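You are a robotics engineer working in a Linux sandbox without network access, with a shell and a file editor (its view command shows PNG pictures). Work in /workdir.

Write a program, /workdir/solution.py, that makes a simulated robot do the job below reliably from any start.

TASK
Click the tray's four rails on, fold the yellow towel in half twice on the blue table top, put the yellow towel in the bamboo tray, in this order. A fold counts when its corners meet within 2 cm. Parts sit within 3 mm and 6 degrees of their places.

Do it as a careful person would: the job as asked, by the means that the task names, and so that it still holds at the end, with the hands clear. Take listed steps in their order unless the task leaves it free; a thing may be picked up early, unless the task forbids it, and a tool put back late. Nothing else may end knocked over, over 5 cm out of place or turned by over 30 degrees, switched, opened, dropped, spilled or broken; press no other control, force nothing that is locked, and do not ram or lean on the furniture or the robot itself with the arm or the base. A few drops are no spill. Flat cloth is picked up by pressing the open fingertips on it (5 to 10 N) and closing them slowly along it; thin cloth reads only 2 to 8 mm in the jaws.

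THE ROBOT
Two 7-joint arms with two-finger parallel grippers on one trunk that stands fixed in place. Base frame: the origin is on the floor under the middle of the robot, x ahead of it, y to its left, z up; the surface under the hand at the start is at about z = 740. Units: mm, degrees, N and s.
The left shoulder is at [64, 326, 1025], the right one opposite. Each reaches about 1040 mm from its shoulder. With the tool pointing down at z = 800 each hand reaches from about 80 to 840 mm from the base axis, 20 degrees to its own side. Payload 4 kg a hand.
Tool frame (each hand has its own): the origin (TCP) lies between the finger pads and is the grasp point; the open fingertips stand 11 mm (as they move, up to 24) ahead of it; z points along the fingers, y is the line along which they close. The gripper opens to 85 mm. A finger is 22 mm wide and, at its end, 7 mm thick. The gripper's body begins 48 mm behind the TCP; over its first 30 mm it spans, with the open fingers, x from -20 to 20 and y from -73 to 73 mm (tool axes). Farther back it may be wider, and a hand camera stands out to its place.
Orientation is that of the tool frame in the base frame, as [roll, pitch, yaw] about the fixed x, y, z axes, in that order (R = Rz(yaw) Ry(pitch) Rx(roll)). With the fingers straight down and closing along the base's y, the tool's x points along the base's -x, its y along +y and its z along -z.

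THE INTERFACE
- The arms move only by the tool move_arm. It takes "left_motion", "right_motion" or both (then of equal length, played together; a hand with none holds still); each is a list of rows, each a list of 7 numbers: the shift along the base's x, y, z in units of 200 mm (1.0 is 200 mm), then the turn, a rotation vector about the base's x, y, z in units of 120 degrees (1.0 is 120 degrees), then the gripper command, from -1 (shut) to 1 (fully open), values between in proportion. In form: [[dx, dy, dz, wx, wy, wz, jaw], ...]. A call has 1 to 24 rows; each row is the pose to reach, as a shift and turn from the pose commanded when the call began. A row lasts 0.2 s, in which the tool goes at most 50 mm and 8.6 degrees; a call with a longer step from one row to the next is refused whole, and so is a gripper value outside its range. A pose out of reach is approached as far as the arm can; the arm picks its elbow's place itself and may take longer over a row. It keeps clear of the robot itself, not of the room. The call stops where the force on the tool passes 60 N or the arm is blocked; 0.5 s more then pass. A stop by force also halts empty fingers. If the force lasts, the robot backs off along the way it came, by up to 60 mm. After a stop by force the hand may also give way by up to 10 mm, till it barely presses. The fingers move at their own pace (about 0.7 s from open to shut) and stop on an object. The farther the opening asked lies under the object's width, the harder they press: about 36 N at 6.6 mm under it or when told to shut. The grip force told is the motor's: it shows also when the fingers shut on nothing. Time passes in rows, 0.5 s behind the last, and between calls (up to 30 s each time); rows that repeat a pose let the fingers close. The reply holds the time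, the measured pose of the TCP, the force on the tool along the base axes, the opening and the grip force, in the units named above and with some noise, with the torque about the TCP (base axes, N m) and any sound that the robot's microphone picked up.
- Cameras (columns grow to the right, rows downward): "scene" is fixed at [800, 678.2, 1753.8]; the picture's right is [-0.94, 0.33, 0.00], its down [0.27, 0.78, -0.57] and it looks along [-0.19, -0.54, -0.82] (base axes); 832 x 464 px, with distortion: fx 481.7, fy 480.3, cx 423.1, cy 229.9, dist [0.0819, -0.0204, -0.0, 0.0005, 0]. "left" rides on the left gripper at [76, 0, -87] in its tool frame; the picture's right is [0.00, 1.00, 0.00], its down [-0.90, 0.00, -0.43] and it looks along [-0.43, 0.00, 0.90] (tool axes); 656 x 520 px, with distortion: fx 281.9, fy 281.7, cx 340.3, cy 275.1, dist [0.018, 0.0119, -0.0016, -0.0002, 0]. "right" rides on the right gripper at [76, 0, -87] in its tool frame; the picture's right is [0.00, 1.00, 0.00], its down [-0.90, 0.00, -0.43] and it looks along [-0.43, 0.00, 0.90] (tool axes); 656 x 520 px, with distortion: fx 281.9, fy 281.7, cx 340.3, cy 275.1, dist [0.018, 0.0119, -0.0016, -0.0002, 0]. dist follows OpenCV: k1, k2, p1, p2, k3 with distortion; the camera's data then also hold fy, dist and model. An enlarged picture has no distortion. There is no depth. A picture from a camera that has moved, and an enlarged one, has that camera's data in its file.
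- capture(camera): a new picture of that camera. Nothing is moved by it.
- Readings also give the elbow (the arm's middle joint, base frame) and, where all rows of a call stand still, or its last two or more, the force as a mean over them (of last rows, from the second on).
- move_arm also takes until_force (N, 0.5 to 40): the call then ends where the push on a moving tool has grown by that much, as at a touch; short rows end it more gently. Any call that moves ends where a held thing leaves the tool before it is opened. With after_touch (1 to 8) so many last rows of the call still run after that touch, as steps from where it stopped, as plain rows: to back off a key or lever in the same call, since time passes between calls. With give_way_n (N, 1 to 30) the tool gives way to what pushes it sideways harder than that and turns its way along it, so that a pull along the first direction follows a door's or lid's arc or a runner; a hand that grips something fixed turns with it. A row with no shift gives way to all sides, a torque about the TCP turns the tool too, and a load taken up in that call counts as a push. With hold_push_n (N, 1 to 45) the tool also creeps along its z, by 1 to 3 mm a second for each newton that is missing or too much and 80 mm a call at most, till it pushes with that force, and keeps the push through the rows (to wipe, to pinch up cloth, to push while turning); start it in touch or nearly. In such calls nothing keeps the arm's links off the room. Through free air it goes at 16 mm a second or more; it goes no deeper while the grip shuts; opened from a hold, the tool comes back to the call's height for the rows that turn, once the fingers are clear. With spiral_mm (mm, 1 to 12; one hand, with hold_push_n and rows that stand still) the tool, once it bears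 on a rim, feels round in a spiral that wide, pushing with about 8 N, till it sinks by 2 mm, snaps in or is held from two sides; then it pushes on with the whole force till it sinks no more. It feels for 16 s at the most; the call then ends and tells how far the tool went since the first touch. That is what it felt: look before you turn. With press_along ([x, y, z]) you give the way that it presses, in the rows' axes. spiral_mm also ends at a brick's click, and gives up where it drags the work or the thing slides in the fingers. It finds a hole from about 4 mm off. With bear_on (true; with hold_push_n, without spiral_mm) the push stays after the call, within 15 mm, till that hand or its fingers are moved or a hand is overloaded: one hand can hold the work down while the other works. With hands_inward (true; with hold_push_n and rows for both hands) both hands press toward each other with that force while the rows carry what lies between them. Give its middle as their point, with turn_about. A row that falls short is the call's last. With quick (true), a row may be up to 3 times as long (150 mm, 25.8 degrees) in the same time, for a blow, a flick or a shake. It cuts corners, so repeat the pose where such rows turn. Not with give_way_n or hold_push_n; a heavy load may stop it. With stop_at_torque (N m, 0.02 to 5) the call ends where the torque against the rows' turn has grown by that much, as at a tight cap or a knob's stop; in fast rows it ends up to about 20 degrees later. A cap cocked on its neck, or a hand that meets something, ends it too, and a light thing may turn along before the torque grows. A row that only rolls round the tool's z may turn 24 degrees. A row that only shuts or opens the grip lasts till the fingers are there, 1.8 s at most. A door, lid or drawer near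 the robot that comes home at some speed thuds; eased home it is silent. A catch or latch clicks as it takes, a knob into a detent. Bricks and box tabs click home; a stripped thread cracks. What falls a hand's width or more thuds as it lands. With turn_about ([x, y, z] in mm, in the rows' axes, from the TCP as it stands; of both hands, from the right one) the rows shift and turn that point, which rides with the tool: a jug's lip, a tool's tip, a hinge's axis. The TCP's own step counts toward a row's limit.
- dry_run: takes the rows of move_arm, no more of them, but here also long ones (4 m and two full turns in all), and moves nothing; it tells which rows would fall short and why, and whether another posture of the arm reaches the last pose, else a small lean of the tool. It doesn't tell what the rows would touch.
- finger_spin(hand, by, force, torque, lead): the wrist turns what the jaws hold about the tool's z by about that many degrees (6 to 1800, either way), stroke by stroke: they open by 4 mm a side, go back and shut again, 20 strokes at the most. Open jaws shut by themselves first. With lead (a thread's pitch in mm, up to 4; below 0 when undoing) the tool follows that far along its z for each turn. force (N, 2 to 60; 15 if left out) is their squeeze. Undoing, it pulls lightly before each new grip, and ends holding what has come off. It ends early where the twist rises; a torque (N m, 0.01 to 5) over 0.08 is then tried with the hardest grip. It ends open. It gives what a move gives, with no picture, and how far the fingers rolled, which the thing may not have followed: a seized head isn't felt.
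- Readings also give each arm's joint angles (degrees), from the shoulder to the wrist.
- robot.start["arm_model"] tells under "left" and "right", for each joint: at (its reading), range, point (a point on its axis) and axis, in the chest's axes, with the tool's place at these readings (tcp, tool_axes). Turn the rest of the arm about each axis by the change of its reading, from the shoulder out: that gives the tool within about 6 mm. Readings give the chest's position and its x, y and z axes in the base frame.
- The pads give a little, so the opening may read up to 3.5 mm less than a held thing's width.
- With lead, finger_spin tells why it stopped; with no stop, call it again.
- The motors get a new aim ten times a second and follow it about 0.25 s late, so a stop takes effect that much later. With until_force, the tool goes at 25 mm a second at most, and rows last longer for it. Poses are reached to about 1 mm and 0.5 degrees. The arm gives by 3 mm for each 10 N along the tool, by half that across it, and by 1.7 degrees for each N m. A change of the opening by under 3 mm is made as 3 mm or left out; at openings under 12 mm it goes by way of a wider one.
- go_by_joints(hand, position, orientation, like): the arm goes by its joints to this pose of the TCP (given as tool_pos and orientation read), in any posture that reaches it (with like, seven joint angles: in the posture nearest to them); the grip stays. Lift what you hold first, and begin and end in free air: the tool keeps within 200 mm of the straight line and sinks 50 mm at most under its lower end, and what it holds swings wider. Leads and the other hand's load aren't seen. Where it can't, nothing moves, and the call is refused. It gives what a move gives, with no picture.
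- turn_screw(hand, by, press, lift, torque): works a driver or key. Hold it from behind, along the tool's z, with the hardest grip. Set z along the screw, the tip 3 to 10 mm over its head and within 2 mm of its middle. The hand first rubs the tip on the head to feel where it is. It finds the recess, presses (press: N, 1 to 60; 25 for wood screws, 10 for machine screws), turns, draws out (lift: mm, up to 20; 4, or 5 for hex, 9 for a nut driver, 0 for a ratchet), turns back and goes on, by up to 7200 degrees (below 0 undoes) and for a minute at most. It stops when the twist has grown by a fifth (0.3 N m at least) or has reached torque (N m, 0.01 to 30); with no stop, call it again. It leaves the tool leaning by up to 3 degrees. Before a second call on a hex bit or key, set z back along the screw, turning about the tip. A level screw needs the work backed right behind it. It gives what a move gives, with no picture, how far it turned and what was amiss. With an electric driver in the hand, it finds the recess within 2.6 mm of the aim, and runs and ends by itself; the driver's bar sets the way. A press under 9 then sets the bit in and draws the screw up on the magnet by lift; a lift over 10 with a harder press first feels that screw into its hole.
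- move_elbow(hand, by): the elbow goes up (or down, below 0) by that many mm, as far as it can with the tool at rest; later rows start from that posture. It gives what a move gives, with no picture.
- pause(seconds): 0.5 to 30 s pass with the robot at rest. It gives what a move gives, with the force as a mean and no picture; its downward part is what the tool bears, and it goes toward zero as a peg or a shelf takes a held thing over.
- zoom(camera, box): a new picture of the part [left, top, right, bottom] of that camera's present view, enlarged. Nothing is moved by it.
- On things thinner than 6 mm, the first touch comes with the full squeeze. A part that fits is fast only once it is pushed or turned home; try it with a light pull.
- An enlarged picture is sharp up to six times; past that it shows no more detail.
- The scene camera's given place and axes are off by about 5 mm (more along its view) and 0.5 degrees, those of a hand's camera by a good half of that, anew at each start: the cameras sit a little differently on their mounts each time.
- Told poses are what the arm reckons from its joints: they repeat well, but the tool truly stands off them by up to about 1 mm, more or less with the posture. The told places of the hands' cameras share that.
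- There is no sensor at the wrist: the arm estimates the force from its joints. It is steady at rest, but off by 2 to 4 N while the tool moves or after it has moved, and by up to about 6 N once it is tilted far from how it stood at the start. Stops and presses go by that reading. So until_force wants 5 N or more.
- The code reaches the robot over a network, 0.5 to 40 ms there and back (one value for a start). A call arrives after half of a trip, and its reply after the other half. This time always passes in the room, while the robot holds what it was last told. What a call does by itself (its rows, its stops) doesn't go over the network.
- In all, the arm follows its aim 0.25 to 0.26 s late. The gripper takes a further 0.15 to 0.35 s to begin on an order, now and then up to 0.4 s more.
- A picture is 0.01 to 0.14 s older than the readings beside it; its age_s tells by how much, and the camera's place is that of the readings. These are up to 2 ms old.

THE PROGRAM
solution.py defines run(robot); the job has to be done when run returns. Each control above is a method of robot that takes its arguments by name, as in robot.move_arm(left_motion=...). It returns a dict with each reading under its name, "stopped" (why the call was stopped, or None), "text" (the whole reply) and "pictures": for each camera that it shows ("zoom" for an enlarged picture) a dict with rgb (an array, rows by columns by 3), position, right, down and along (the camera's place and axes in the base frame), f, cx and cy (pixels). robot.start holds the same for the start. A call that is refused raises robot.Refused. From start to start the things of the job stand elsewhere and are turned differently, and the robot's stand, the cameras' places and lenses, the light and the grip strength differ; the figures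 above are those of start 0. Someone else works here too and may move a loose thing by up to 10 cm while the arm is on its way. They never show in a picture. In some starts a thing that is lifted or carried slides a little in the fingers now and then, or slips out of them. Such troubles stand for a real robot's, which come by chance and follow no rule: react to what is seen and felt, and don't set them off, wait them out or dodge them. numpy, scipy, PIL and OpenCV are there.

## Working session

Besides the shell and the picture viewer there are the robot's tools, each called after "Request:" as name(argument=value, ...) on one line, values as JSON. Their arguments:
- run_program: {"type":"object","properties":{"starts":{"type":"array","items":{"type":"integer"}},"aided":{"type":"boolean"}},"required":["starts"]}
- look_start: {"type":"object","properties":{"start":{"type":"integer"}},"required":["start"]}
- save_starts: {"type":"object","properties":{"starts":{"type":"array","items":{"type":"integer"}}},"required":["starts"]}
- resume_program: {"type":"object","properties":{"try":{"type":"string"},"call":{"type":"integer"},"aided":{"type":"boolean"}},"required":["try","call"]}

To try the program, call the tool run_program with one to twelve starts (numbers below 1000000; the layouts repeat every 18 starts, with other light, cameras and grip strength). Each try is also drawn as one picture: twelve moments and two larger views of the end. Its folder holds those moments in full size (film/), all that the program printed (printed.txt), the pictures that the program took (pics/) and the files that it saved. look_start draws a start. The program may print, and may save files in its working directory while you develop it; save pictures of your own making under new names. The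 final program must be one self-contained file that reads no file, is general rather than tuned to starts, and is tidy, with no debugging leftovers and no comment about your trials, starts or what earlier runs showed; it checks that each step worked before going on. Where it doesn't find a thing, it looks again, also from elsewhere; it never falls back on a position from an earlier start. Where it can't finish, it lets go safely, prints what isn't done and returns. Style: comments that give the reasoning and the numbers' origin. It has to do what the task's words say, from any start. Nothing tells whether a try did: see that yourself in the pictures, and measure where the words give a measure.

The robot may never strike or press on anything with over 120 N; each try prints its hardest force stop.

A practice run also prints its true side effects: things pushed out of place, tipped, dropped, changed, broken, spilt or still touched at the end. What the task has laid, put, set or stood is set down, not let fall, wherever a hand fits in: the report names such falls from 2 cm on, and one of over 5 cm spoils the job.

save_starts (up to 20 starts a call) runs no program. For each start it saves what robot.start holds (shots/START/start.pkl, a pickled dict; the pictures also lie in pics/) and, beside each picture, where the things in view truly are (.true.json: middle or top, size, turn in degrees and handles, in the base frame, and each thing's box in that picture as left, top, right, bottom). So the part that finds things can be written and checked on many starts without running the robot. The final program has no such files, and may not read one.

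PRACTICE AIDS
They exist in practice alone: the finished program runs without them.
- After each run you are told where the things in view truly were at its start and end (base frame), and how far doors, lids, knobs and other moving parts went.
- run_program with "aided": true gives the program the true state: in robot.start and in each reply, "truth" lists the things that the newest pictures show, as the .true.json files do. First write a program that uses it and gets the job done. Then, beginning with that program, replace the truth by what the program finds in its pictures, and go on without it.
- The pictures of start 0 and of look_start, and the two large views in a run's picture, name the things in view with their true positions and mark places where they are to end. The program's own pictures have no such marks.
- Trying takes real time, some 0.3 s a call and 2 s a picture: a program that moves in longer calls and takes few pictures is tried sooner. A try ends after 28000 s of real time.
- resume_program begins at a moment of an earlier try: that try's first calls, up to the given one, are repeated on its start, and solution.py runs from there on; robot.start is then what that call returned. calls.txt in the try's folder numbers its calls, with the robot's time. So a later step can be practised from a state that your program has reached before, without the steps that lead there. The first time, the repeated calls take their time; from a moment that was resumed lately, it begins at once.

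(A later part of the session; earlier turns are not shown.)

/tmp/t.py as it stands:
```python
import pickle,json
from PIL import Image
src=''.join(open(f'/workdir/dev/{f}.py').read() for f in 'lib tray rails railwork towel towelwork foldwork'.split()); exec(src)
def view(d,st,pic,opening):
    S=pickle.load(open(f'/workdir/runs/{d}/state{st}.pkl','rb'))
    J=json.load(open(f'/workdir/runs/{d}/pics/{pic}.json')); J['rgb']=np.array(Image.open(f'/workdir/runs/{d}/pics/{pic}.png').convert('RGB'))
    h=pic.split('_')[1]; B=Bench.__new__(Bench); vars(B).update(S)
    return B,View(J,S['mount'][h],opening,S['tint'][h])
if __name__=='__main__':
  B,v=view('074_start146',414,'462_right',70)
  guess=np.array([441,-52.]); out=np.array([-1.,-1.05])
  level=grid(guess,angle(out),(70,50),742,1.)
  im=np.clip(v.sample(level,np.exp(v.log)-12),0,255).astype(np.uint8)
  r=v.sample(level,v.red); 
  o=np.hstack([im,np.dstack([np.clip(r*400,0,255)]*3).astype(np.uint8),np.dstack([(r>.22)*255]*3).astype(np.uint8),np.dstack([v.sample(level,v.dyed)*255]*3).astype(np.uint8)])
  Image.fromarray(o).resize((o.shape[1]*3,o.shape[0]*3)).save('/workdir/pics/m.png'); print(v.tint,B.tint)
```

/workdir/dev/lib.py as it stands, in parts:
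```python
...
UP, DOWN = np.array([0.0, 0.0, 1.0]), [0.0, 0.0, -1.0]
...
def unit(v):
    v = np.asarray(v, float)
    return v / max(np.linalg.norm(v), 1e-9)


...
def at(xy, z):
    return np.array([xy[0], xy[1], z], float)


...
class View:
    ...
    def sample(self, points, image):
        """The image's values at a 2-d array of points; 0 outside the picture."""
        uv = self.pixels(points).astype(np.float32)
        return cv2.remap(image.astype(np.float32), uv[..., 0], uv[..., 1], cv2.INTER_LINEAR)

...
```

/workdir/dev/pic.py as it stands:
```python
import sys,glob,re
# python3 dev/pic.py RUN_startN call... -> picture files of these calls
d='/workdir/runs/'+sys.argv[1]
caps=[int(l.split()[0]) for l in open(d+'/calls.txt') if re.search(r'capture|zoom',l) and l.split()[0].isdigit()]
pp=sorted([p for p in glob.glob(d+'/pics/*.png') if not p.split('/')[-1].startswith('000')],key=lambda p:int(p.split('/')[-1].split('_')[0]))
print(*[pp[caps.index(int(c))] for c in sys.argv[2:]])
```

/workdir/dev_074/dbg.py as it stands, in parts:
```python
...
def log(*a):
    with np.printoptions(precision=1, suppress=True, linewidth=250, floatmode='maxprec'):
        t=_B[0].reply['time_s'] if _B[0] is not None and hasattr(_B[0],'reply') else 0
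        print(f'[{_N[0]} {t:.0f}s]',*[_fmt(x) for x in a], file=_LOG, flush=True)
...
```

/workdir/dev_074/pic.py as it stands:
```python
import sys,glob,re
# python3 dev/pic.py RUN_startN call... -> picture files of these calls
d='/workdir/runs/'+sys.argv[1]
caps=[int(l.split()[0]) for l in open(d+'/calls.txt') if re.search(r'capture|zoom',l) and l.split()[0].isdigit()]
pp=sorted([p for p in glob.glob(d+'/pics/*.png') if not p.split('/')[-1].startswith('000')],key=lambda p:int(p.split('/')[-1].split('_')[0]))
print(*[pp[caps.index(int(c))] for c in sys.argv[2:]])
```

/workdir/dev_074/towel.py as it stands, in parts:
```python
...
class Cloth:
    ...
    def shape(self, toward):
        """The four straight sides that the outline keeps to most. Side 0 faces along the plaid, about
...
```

```bash
cd /workdir; cat > /tmp/prof.py <<'E'
import sys,re,glob,subprocess
exec(open('/tmp/t.py').read().split("if __name__")[0])
tiles=[]
for d in sys.argv[1:]:
    L=open(f'/workdir/runs/{d}/log.txt').read().split('\n')
    i=[k for k,l in enumerate(L) if 'guess' in l][0]
    call=int(L[i][1:].split()[0]); guess=np.array(re.search(r'guess \[(.*?)\]',L[i]).group(1).split(),float)
    tips=json.loads(re.search(r'tips (\[\[.*?\]\])',L[i+1]).group(1)); lt=np.array(tips[0][:2],float)
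    cl=[l for l in L[:i] if 'corners' in l][-1]; cr=np.array(re.search(r'\[ ?(-?[\d.]+ +-?[\d.]+) *\]\)',cl).group(1).split(),float)
    st=max(int(re.findall(r'\d+',p.split('/')[-1])[0]) for p in glob.glob(f'/workdir/runs/{d}/state*.pkl') if re.findall(r'\d+',p.split('/')[-1]) and int(re.findall(r'\d+',p.split('/')[-1])[0])<call)
    pic=subprocess.check_output(['python3','/workdir/dev/pic.py',d,str(call)]).decode().strip().split('/')[-1][:-4]
    B,v=view(d,st,pic,70)
    al=unit(cr-guess); s0=(lt-guess)@al
    s=np.arange(-20,s0+10,1.); z=np.arange(100,-20,-1.)
    P=at(guess,740)+s[None,:,None]*at(al,0)+z[:,None,None]*UP
    im=np.clip(v.sample(P,np.exp(v.log)-12)*1.5,0,255).astype(np.uint8); im=cv2.resize(im,None,fx=2.4,fy=2.4)
    for k in (58,75,90): x=int((s0-k+20)*2.4); cv2.line(im,(x,0),(x,im.shape[0]),(255,0,0),1)
    for k in (0,10,20): y=int((100-k)*2.4); cv2.line(im,(0,y),(im.shape[1],y),(0,255,0),1)
    cv2.putText(im,d,(4,14),0,.5,(255,255,255),1)
    t=np.zeros((290,540,3),np.uint8); t[:im.shape[0],:min(540,im.shape[1])]=im[:290,:540]; tiles.append(t)
while len(tiles)%4: tiles.append(np.zeros_like(tiles[0]))
Image.fromarray(np.vstack([np.hstack(tiles[i:i+4]) for i in range(0,len(tiles),4)])).save('/workdir/pics/m.png')
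E
python3 /tmp/prof.py 074_start{144,145,151,155,157,159,160} 076_start{163,165,166,167,168,169,170,172,174} 071_start{100,106,108,110}
```

```text
(no output)
```

View /workdir/pics/m.png

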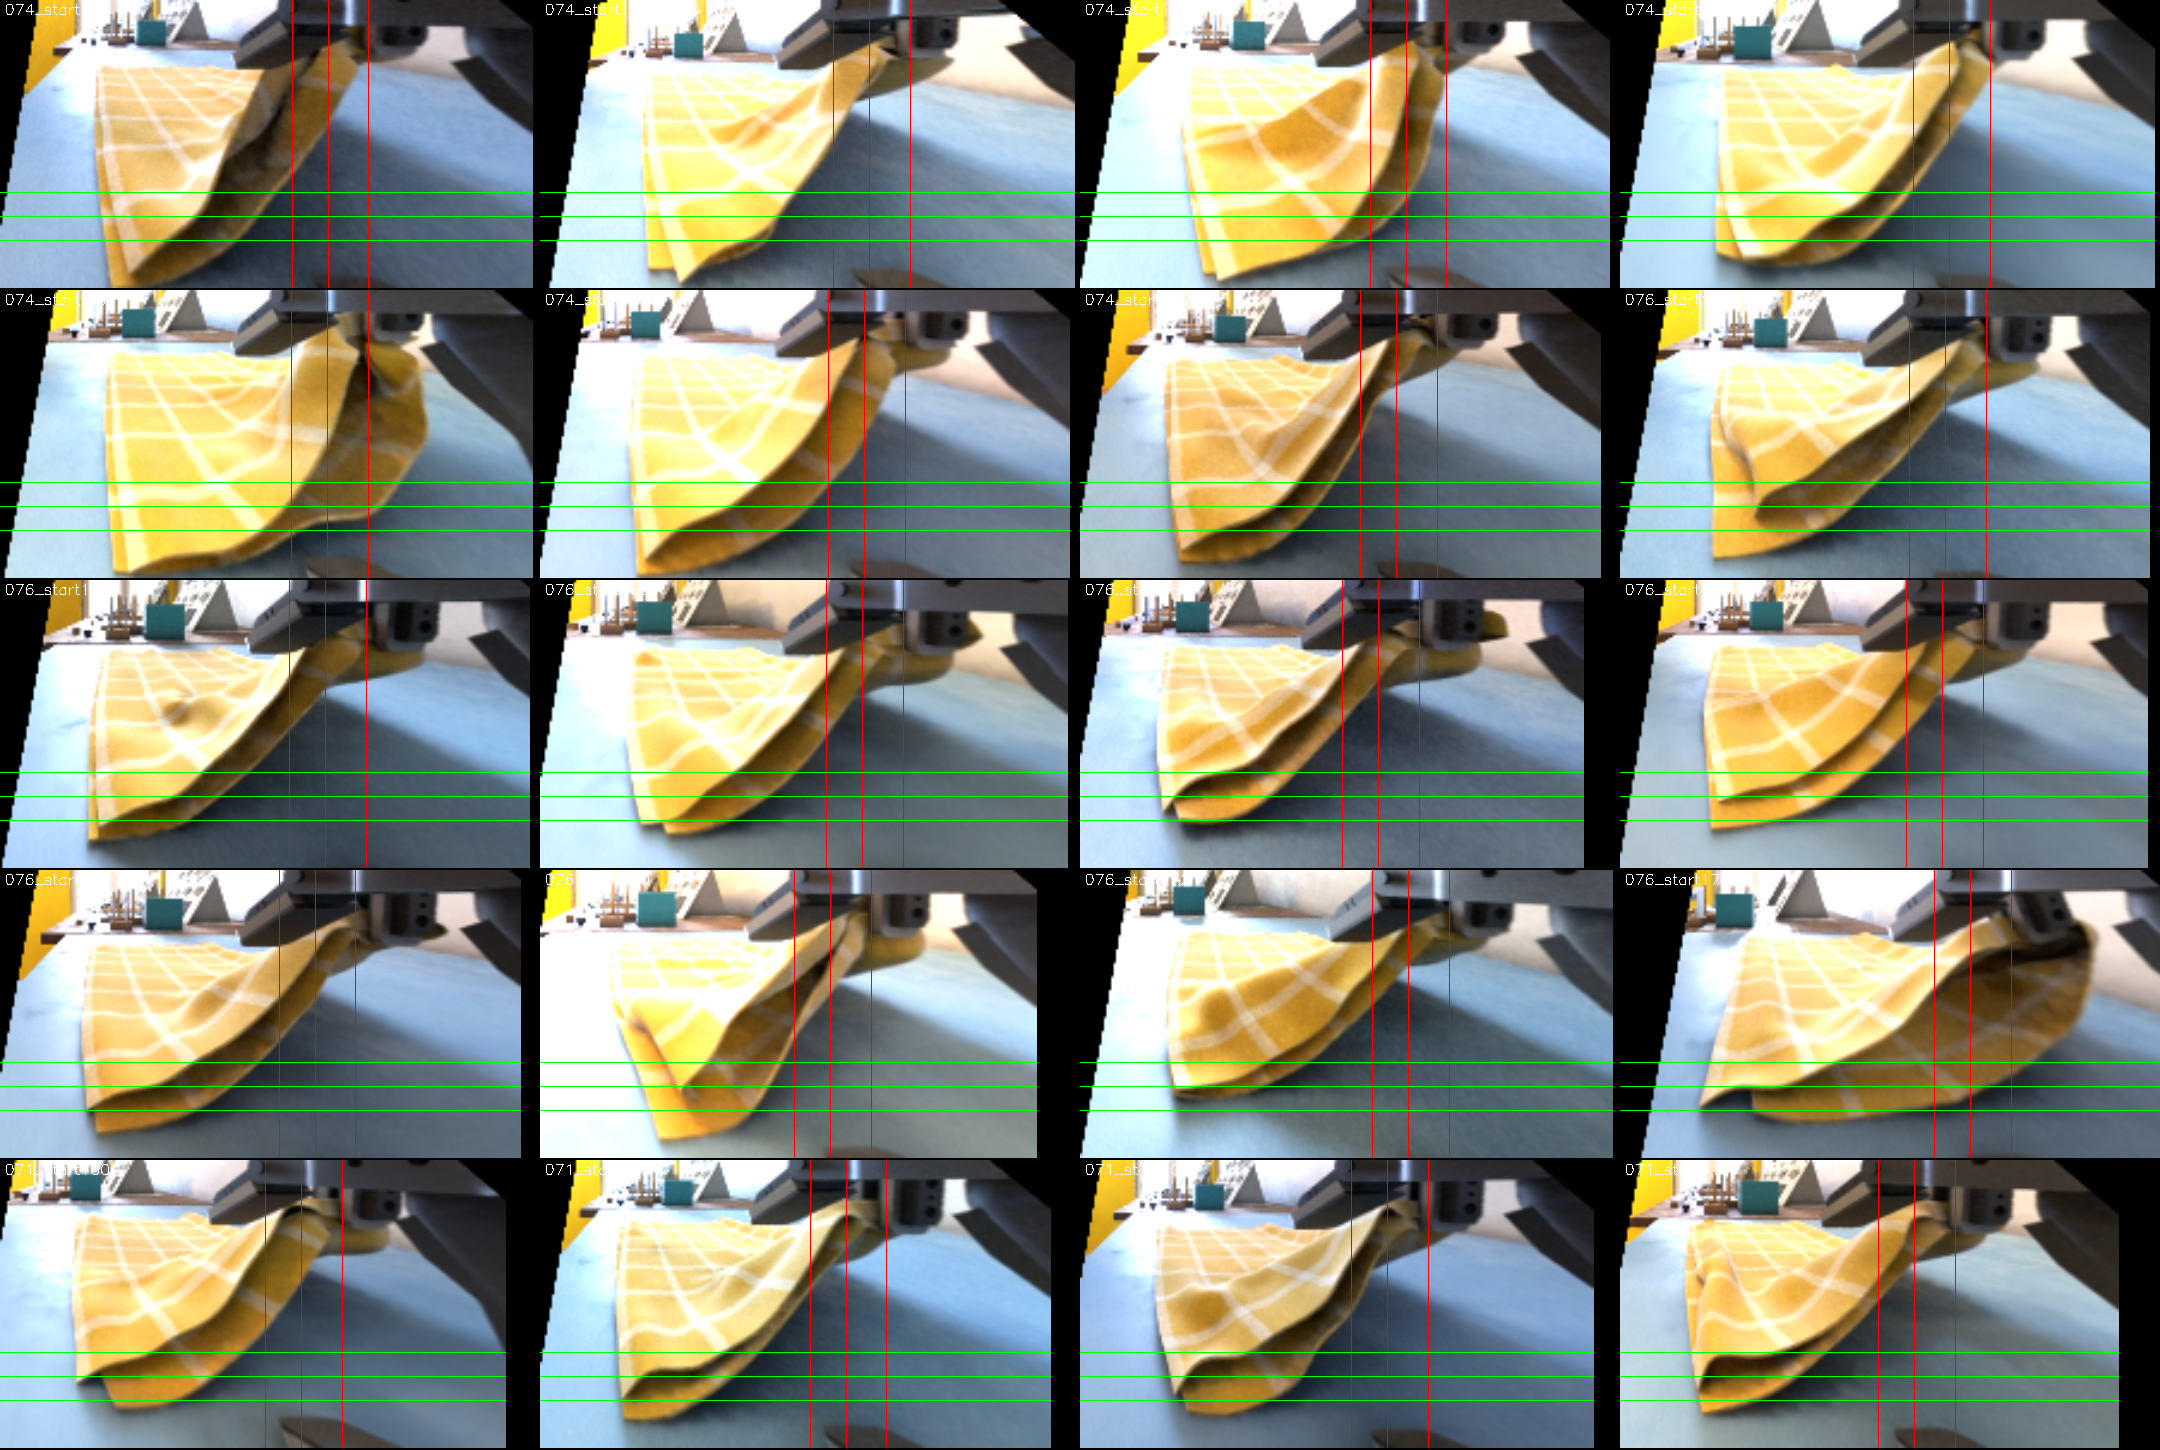

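```bash
cd /workdir; cat dev/an6.py | head -30; python3 dev/an6.py 074 076 071 2>&1 | cut -c1-220; F=""; for r in 076_start163 076_start164 076_start168 076_start172 076_start174 074_start144 074_start160; do for t in FOLD2 STOWED; do c=$(grep -m1 $t runs/$r/log.txt | sed 's/^\[\([0-9]*\) .*/\1/'); F="$F $(ls runs/$r/c$c.png 2>/dev/null)"; done; done; echo $F; python3 - $F <<'E'
import sys
from PIL import Image
ims=[Image.open(f) for f in sys.argv[1:]]
T=[]
for im in ims:
    w,h=im.size; T.append(im.crop((w//2-125,h//2-125,w//2+125,h//2+125)).resize((375,375),Image.LANCZOS))
o=Image.new('RGB',(375*6,375*3))
for i,t in enumerate(T): o.paste(t,(i%6*375,i//6*375))
o.save('/workdir/pics/m.png')
E
```

```text
# fold 2 in detail
import re,sys,glob,json,numpy as np
C=lambda l:np.array(json.loads(re.search(r'\[\[.*?\]\]',l).group(0)),float)
fr=lambda a:np.array([[np.cos(np.radians(a)),np.sin(np.radians(a)),0],[-np.sin(np.radians(a)),np.cos(np.radians(a)),0],[0,0,1]])
S=lambda v:'('+' '.join('%3d'%x for x in np.round(v))+')'
for run in sys.argv[1:]:
  for d in sorted(glob.glob(f'/workdir/runs/{run}_*')):
    L=open(d+'/log.txt').read().split('\n'); order=None; on=False; out=d[-12:].replace('_start','.')
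    for i,l in enumerate(L):
        if 'TRIAL (' in l: held=C(L[i+1])[:,2]
        if 'FOLD1' in l:
            c=C(L[i-1]); o=np.argsort(c[:,1]); order=[*sorted(o[:2],key=lambda k:held[k]),*sorted(o[2:],key=lambda k:held[k])]; on=True
        if 'FOLD2' in l:
            on=False; c=C(L[i-1])[order]; r=(c-c[2])@fr(65).T
            print(out,'\n      END P2t',S(r[3]),'P1t',S(r[1]),'P1b',S(r[0]))
        if not on: continue
        if 'corners (' in l and 'pinched' not in L[i-1]: seen=np.array([float(x) for x in re.findall(r'-?\d+\.?\d*',l.split('corners')[1])])[2:]
        if 'TRIAL' in l: out+=' len'+l.split('crease')[1]
        if 'tips' in l:
            c=C(l)[order]; t=C(l.split('tips')[1]); tag=l.split(']')[1].split('[')[0].strip()
            if tag=='scooped': out+=' scoop t'+S((c[1]-t[1])[:2])+' b'+S((c[0]-t[1])[:2])
            if tag=='at C': out+=' seen-P2b'+S(((np.append(seen,0)-c[2])@fr(65).T)[:2])+' P2t'+S(((c[3]-c[2])@fr(65).T)[:2])+'\n      held t'+S((c[1]-t[1])@fr(65).T)+' b'+S((c[0]-t[1])@fr(65).T); p=c[2]
            if tag=='open': out+=' open t'+S((c[1]-t[1])@fr(65).T)+' b'+S((c[0]-t[1])@fr(65).T)+' tip-P2b'+S(((t[1]-c[2])@fr(65).T)[:2]); q=c
            if tag=='off': out+=' off dt'+S(((c[1]-q[1])@fr(65).T)[:2])+' db'+S(((c[0]-q[0])@fr(65).T)[:2])+' dP2b'+S(((c[2]-p)@fr(65).T)[:2])
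074.144 scoop t(-22 -34) b(-29 -35) len (162.5 167.5) seen-P2b(  0  -1) P2t(  0  16)
      held t(-24 -30  25) b(-24 -32  24) open t(-21 -36  12) b(-25 -38  10) tip-P2b( 28  41) off dt( -3  -8) db( -2  -9) dP2b( -1   0) 
      END P2t (  0  16   0) P1t (  6  -4   5) P1b (  2  -7   3)
074.145 scoop t(-15 -37) b(-28 -30) len (166.5 188.5) seen-P2b(  0   0) P2t( -2  22)
      held t(-14 -34  27) b(-27 -27  20) open t(-10 -38  14) b(-23 -35  10) tip-P2b( 29  39) off dt( -5  -7) db( -3 -10) dP2b( -3   3) 
      END P2t (  0  23   0) P1t ( 16  -6   4) P1b (  4  -7   3)
074.151 scoop t(-26  -6) b(-30  -6) len (152.5 181.5) seen-P2b(-47  37) P2t(-51  53)
      held t(-27   1  -2) b( 48  61 -36) open t(-24 -12  -4) b( 59  80 -21) tip-P2b(-12  78) off dt(  0   0) db(  0   1) dP2b( -8   0) 
      END P2t (-48  57   7) P1t (-36  66  16) P1b ( 46 159   1)
074.155 scoop t( -8 -36) b(-23 -26) len (165.5 162.5) seen-P2b( -1   1) P2t( -6  16)
      held t(-11 -33  26) b(-24 -22  15) open t(-14 -31  22) b(-24 -31   7) tip-P2b( 26  45) off dt( -7 -10) db( -5  -8) dP2b(  1  -3) 
      END P2t ( -7  15  -2) P1t (  5   4  11) P1b ( -3   6   4)
074.157 scoop t(-25 -39) b(-31  -6) len (169.5 197.5) seen-P2b(  1  -1) P2t(-35  62)
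      held t(-22 -31  25) b(-28  -6  -5) open t(-16 -41  17) b(-28 -13  -9) tip-P2b( 41  35) off dt(  0 -11) db(  0  -5) dP2b(-12   7) 
      END P2t (-27  66   5) P1t ( 25 -17   0) P1b ( 13  16   2)
074.159 scoop t(-23 -32) b(-30 -31) len (163.5 161.5) seen-P2b(  0   2) P2t(  0  14)
      held t(-22 -30  26) b(-27 -34  19) open t(-22 -37  10) b(-28 -40   6) tip-P2b( 29  45) off dt( -5  -5) db( -7  -6) dP2b(  0  -2) 
      END P2t (  0  16   0) P1t (  2   4   5) P1b ( -6   1   3)
074.160 scoop t(-25 -28) b(-28 -27) len (156.5 99.5) seen-P2b(  0   1) P2t(  8   9)
      held t(-24 -26  23) b(-25 -24  20) open t(-16 -34  15) b(-21 -33  13) tip-P2b( 26  44) off dt( -6  -9) db( -4 -11) dP2b(  1   0) 
      END P2t (  8   9  -2) P1t (  4   1   3) P1b (  1   0   1)
076.163 scoop t( 40  -4) b(-22 -32) scoop t(-22 -16) b(-33 -12) len (156.5 119.5) seen-P2b(  0   1) P2t(  8  -2)
      held t(-23 -12   9) b(-33  -8   1) open t(-20 -23  -1) b(-30 -22  -6) tip-P2b( 28  44) off dt( -3  -1) db( -6  -5) dP2b( -1  -2) 
      END P2t (  8  -1   0) P1t (  5  20   5) P1b ( -8  17   1)
076.164 scoop t(-14 -14) b(-14 -27) scoop t(-17 -28) b(-33 -33) len (157.5 128.5) seen-P2b(  2   0) P2t( 52  59)
      held t(-15 -24  20) b(-21 -30  25) open t(-20 -35  12) b(-23 -38  12) tip-P2b( 30  46) off dt( -6  -8) db( -5  -9) dP2b( -1  -4) 
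      END P2t ( 54  56   0) P1t (  4   3   3) P1b (  3  -1   1)
076.165 scoop t( 25 -17) b(-29 -29) scoop t(-18  -6) b(-18 -30) len (174.5 158.5) seen-P2b(  1   1) P2t(175 -13)
      held t( 56 102 -37) b(-19 -25  20) open t( 57 119 -22) b(-23 -28   8) tip-P2b( 21  52) off dt(  0   0) db( -3 -12) dP2b(  6  -9) 
      END P2t (174 -17   0) P1t ( 78 171   0) P1b ( -5  12   4)
076.166 scoop t( 20 -14) b(-17 -29) scoop t( 16   0) b( 29   5) open t( 46   6 -25) b( 52  -3 -21) tip-P2b(-260 -182) off dt(  1   0) db(  0   0) dP2b(276 211) 
      END P2t ( 11 -36   4) P1t (-214 -176   0) P1b (-208 -185   4)
076.166 scoop t( 20 -14) b(-17 -29) scoop t( 16   0) b( 29   5) open t( 46   6 -25) b( 52  -3 -21) tip-P2b(-260 -182) off dt(  1   0) db(  0   0) dP2b(276 211) 
      END P2t ( 10 -36   4) P1t (-252 -155   0) P1b (-240 -174   4)
076.166 scoop t( 20 -14) b(-17 -29) scoop t( 16   0) b( 29   5) open t( 46   6 -25) b( 52  -3 -21) tip-P2b(-260 -182) off dt(  1   0) db(  0   0) dP2b(276 211) 
      END P2t (  5 -35   5) P1t (-255 -151   0) P1b (-244 -170   4)
076.166 scoop t( 20 -14) b(-17 -29) scoop t( 16   0) b( 29   5) open t( 46   6 -25) b( 52  -3 -21) tip-P2b(-260 -182) off dt(  1   0) db(  0   0) dP2b(276 211) 
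      END P2t (  6 -36   5) P1t (-272 -133   0) P1b (-244 -169   4)
076.166 scoop t( 20 -14) b(-17 -29) scoop t( 16   0) b( 29   5) open t( 46   6 -25) b( 52  -3 -21) tip-P2b(-260 -182) off dt(  1   0) db(  0   0) dP2b(276 211) 
      END P2t (  6 -35   6) P1t (-279 -114   1) P1b (-249 -167   1)
076.166 scoop t( 20 -14) b(-17 -29) scoop t( 16   0) b( 29   5) open t( 46   6 -25) b( 52  -3 -21) tip-P2b(-260 -182) off dt(  1   0) db(  0   0) dP2b(276 211) 
      END P2t (  8 -36   5) P1t (-281 -112   1) P1b (-249 -167   0)
076.166 scoop t( 20 -14) b(-17 -29) scoop t( 16   0) b( 29   5) open t( 46   6 -25) b( 52  -3 -21) tip-P2b(-260 -182) off dt(  1   0) db(  0   0) dP2b(276 211) 
      END P2t ( 10 -33   3) P1t (-287 -87   0) P1b (-260 -152   0)
076.167 scoop t( 19 -15) b(-24 -32) scoop t( 20  20) b( 50  13) open t( 52  16  -3) b( 36 -14 -23) tip-P2b(-264 -179) off dt(-18  13) db(-32  22) dP2b(259 214) 
      END P2t ( 13  -8   0) P1t (-230 -150  19) P1b (-260 -171   3)
076.167 scoop t( 19 -15) b(-24 -32) scoop t( 20  20) b( 50  13) open t( 52  16  -3) b( 36 -14 -23) tip-P2b(-264 -179) off dt(-18  13) db(-32  22) dP2b(259 214) 
      END P2t ( 10  -4   0) P1t (-234 -143  20) P1b (-265 -163   3)
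076.167 scoop t( 19 -15) b(-24 -32) scoop t( 20  20) b( 50  13) open t( 52  16  -3) b( 36 -14 -23) tip-P2b(-264 -179) off dt(-18  13) db(-32  22) dP2b(259 214) 
      END P2t ( 10  -4   0) P1t (-238 -144  25) P1b (-268 -159   3)
076.167 scoop t( 19 -15) b(-24 -32) scoop t( 20  20) b( 50  13) open t( 52  16  -3) b( 36 -14 -23) tip-P2b(-264 -179) off dt(-18  13) db(-32  22) dP2b(259 214) 
      END P2t ( 10  -4   0) P1t (-238 -144  25) P1b (-268 -159   3)
076.167 scoop t( 19 -15) b(-24 -32) scoop t( 20  20) b( 50  13) open t( 52  16  -3) b( 36 -14 -23) tip-P2b(-264 -179) off dt(-18  13) db(-32  22) dP2b(259 214) 
      END P2t ( 10  -5   0) P1t (-244 -144  31) P1b (-270 -157   3)
076.167 scoop t( 19 -15) b(-24 -32) scoop t( 20  20) b( 50  13) open t( 52  16  -3) b( 36 -14 -23) tip-P2b(-264 -179) off dt(-18  13) db(-32  22) dP2b(259 214) 
      END P2t (  8   0   0) P1t (-243 -154  28) P1b (-263 -167   6)
076.167 scoop t( 19 -15) b(-24 -32) scoop t( 20  20) b( 50  13) open t( 52  16  -3) b( 36 -14 -23) tip-P2b(-264 -179) off dt(-18  13) db(-32  22) dP2b(259 214) 
      END P2t (  8   0   0) P1t (-243 -150  30) P1b (-267 -161   6)
076.167 scoop t( 19 -15) b(-24 -32) scoop t( 20  20) b( 50  13) open t( 52  16  -3) b( 36 -14 -23) tip-P2b(-264 -179) off dt(-18  13) db(-32  22) dP2b(259 214) 
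      END P2t (  7   1   0) P1t (-248 -155  24) P1b (-272 -158   4)
076.168 scoop t( 29  -1) b(-25 -27) len (169.5 168.5) seen-P2b(  0   1) P2t( 13  -6)
      held t( 28  -1   2) b(-23 -24  21) open t( 25 -15 -12) b(-23 -33   8) tip-P2b( 28  43) off dt( -5  -3) db( -8  -6) dP2b( -1   0) 
      END P2t ( 13  -8   1) P1t ( 48  25   3) P1b ( -3   3   2)
076.169 scoop t( 13 -10) b(-29 -29) scoop t( 14   5) b(-15 -18) len (174.5 163.5) seen-P2b(  0  -2) P2t( 69  71)
      held t( 97 156 -31) b(-16 -15  13) open t(125 151 -12) b(-19 -23   5) tip-P2b( 31  39) off dt(  0   0) db(  0 -10) dP2b( -4   2) 
      END P2t ( 76  65   5) P1t (155 189   9) P1b ( 12   5   3)
076.170 scoop t( 12  99) b(-28 -31) scoop t(  0  81) b(-41 -41) 
      END P2t (159 -25   0) P1t (178 190   0) P1b ( 48  41  11)
076.170 scoop t( 12  99) b(-28 -31) scoop t(  0  81) b(-41 -41) 
      END P2t (160 -15   0) P1t (193 192   0) P1b ( 49  42  11)
076.170 scoop t( 12  99) b(-28 -31) scoop t(  0  81) b(-41 -41) 
      END P2t (160 -14   0) P1t (194 192   0) P1b ( 49  42  10)
076.170 scoop t( 12  99) b(-28 -31) scoop t(  0  81) b(-41 -41) 
      END P2t (160 -17   0) P1t (197 189   0) P1b ( 49  41  10)
076.172 scoop t( 10 -25) b(-26 -23) len (168.5 162.5) seen-P2b(  1   3) P2t(  8   6)
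      held t( 10 -22  18) b(-23 -22  19) open t( 11 -28  11) b(-24 -29   7) tip-P2b( 29  44) off dt( -9  -7) db( -6  -7) dP2b( -1   0) 
      END P2t (  8   6  -2) P1t ( 31   9   4) P1b ( -1   9   4)
076.173 scoop t( 17 -11) b(-26 -27) scoop t(-22  28) b(-26 -27) len (209.5 161.5) seen-P2b(  2  12) P2t(139  58)
      held t(148 131 -21) b(-23 -27  20) open t(160 123   2) b(-25 -32   9) tip-P2b( 33  54) off dt(  0   0) db(  3 -11) dP2b( -4   0) 
      END P2t (145  50   0) P1t (193 177  24) P1b ( 11  11   4)
076.174 scoop t(-21 -26) b(  0 -27) len (174.5 166.5) seen-P2b(  2  -1) P2t( -2  13)
      held t(-21 -24  19) b(  1 -25  20) open t(-20 -28  14) b(  3 -31  15) tip-P2b( 32  40) off dt( -5  -6) db( -9 -14) dP2b( -2   0) 
      END P2t ( -1  14   0) P1t (  7   7   6) P1b ( 26  -4   6)
071.100 scoop t(-27 -21) b(-16 -31) len (165.5 173.5) seen-P2b(  2  -1) P2t(  8  11)
      held t(-29 -17  16) b(-13 -28  21) open t(-28 -26   0) b(-14 -34  12) tip-P2b( 30  43) off dt( -4  -1) db( -8  -8) dP2b(  0   1) 
      END P2t (  8  11  -2) P1t ( -2  16   0) P1b (  8   0   4)
071.101 scoop t(-36 -23) b(-30 -29) len (158.5 97.5) seen-P2b(  1   2) P2t( -2   4)
      held t(-35 -21  21) b(-25 -27  21) open t(-37 -25   7) b(-26 -35   6) tip-P2b( 27  46) off dt( -3  -7) db( -5  -7) dP2b(  0   0) 
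      END P2t ( -1   3  -2) P1t (-13  13   8) P1b ( -3   3   3)
071.104 scoop t(-22 -22) b(-25 -26) len (170.5 213.5) seen-P2b(  1   1) P2t(  9  21)
      held t(-23 -21  17) b(-25 -25  18) open t(-22 -26   7) b(-23 -33   6) tip-P2b( 27  48) off dt( -5  -4) db( -8  -5) dP2b(  0  -3) 
      END P2t (  8  20   0) P1t (  0  18   5) P1b ( -4  10   3)
071.106 scoop t(-29 -25) b(-26 -29) len (170.5 103.5) seen-P2b( 11  -2) P2t(  6   5)
      held t(-29 -23  20) b(-26 -25  20) open t(-26 -32   8) b(-27 -32   6) tip-P2b( 37  41) off dt(-11  -2) db(-10  -7) dP2b(  0   1) 
      END P2t (  6   5  -2) P1t (  0   7   3) P1b (  0   1   2)
071.107 scoop t(-35 -17) b(-27 -26) len (167.5 112.5) seen-P2b( -1  -2) P2t(  7   4)
      held t(-35 -14  21) b(-24 -24  17) open t(-36 -24   6) b(-25 -32   4) tip-P2b( 27  44) off dt( -4  -4) db( -4  -6) dP2b(  0  -2) 
      END P2t (  7   3  -2) P1t (-13  17   7) P1b ( -2   6   2)
071.108 scoop t(-29 -27) b(-26 -29) len (172.5 107.5) seen-P2b(  0   0) P2t( 13   5)
      held t(-32 -21  17) b(-24 -26  20) open t(-33 -26   6) b(-26 -33   7) tip-P2b( 29  44) off dt( -3  -3) db( -4  -7) dP2b( -3  -1) 
      END P2t ( 13   5   1) P1t ( -7  15   8) P1b ( -1   4   4)
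071.110 scoop t(-32 -26) b(-25 -27) len (163.5 165.5) seen-P2b(  1   1) P2t(  1  12)
      held t(-35 -23  15) b(-26 -24  16) open t(-31 -33  -1) b(-26 -35   4) tip-P2b( 28  46) off dt( -5  -1) db( -5  -6) dP2b(  0  -1) 
      END P2t (  0  11  -1) P1t ( -8  12   1) P1b ( -3   5   4)
/071.96 scoop t(-31 -17) b(-21 -26) len (166.5 100.5) seen-P2b( -1   0) P2t(  9  13)
      held t(-33 -13  15) b(-18 -25  19) open t(-31 -22  -5) b(-18 -32  10) tip-P2b( 27  44) off dt( -3   0) db( -6  -8) dP2b( -1   0) 
      END P2t (  9  13   0) P1t ( -7  21   0) P1b (  3   4   7)
/071.97 scoop t( -2 -24) b(-33 -25) len (160.5 213.5) seen-P2b(  1   0) P2t( -3  18)
      held t(  0 -21  15) b(-30 -26  17) open t(  1 -27   9) b(-30 -35   4) tip-P2b( 27  46) off dt(-10  -5) db( -6  -3) dP2b(  1  -3) 
      END P2t ( -4  17   0) P1t ( 18  14   5) P1b ( -9   8   3)
/071.98 scoop t(-31 -20) b(-27 -27) len (167.5 106.5) seen-P2b(  2   1) P2t(  5  11)
      held t(-33 -13  17) b(-25 -23  19) open t(-33 -17  12) b(-26 -32   8) tip-P2b( 31  45) off dt( -3  -8) db( -5  -8) dP2b( -2  -1) 
      END P2t (  5  11  -1) P1t ( -5  21  16) P1b (  0   5   6)
/071.99 scoop t(-27 -23) b(-26 -27) len (158.5 115.5) seen-P2b(  1   1) P2t(  3  12)
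      held t(-30 -21  14) b(-26 -25  17) open t(-28 -27   7) b(-27 -32   8) tip-P2b( 28  45) off dt( -5  -3) db( -6  -7) dP2b( -1   0) 
      END P2t (  3  12   0) P1t ( -5  14   7) P1b ( -3   5   6)
runs/076_start163/c463.png runs/076_start163/c507.png runs/076_start164/c396.png runs/076_start164/c457.png runs/076_start168/c661.png runs/076_start168/c709.png runs/076_start172/c354.png runs/076_start172/c401.png runs/076_start174/c499.png runs/076_start174/c554.png runs/074_start144/c462.png runs/074_start144/c527.png runs/074_start160/c434.png runs/074_start160/c483.png
```

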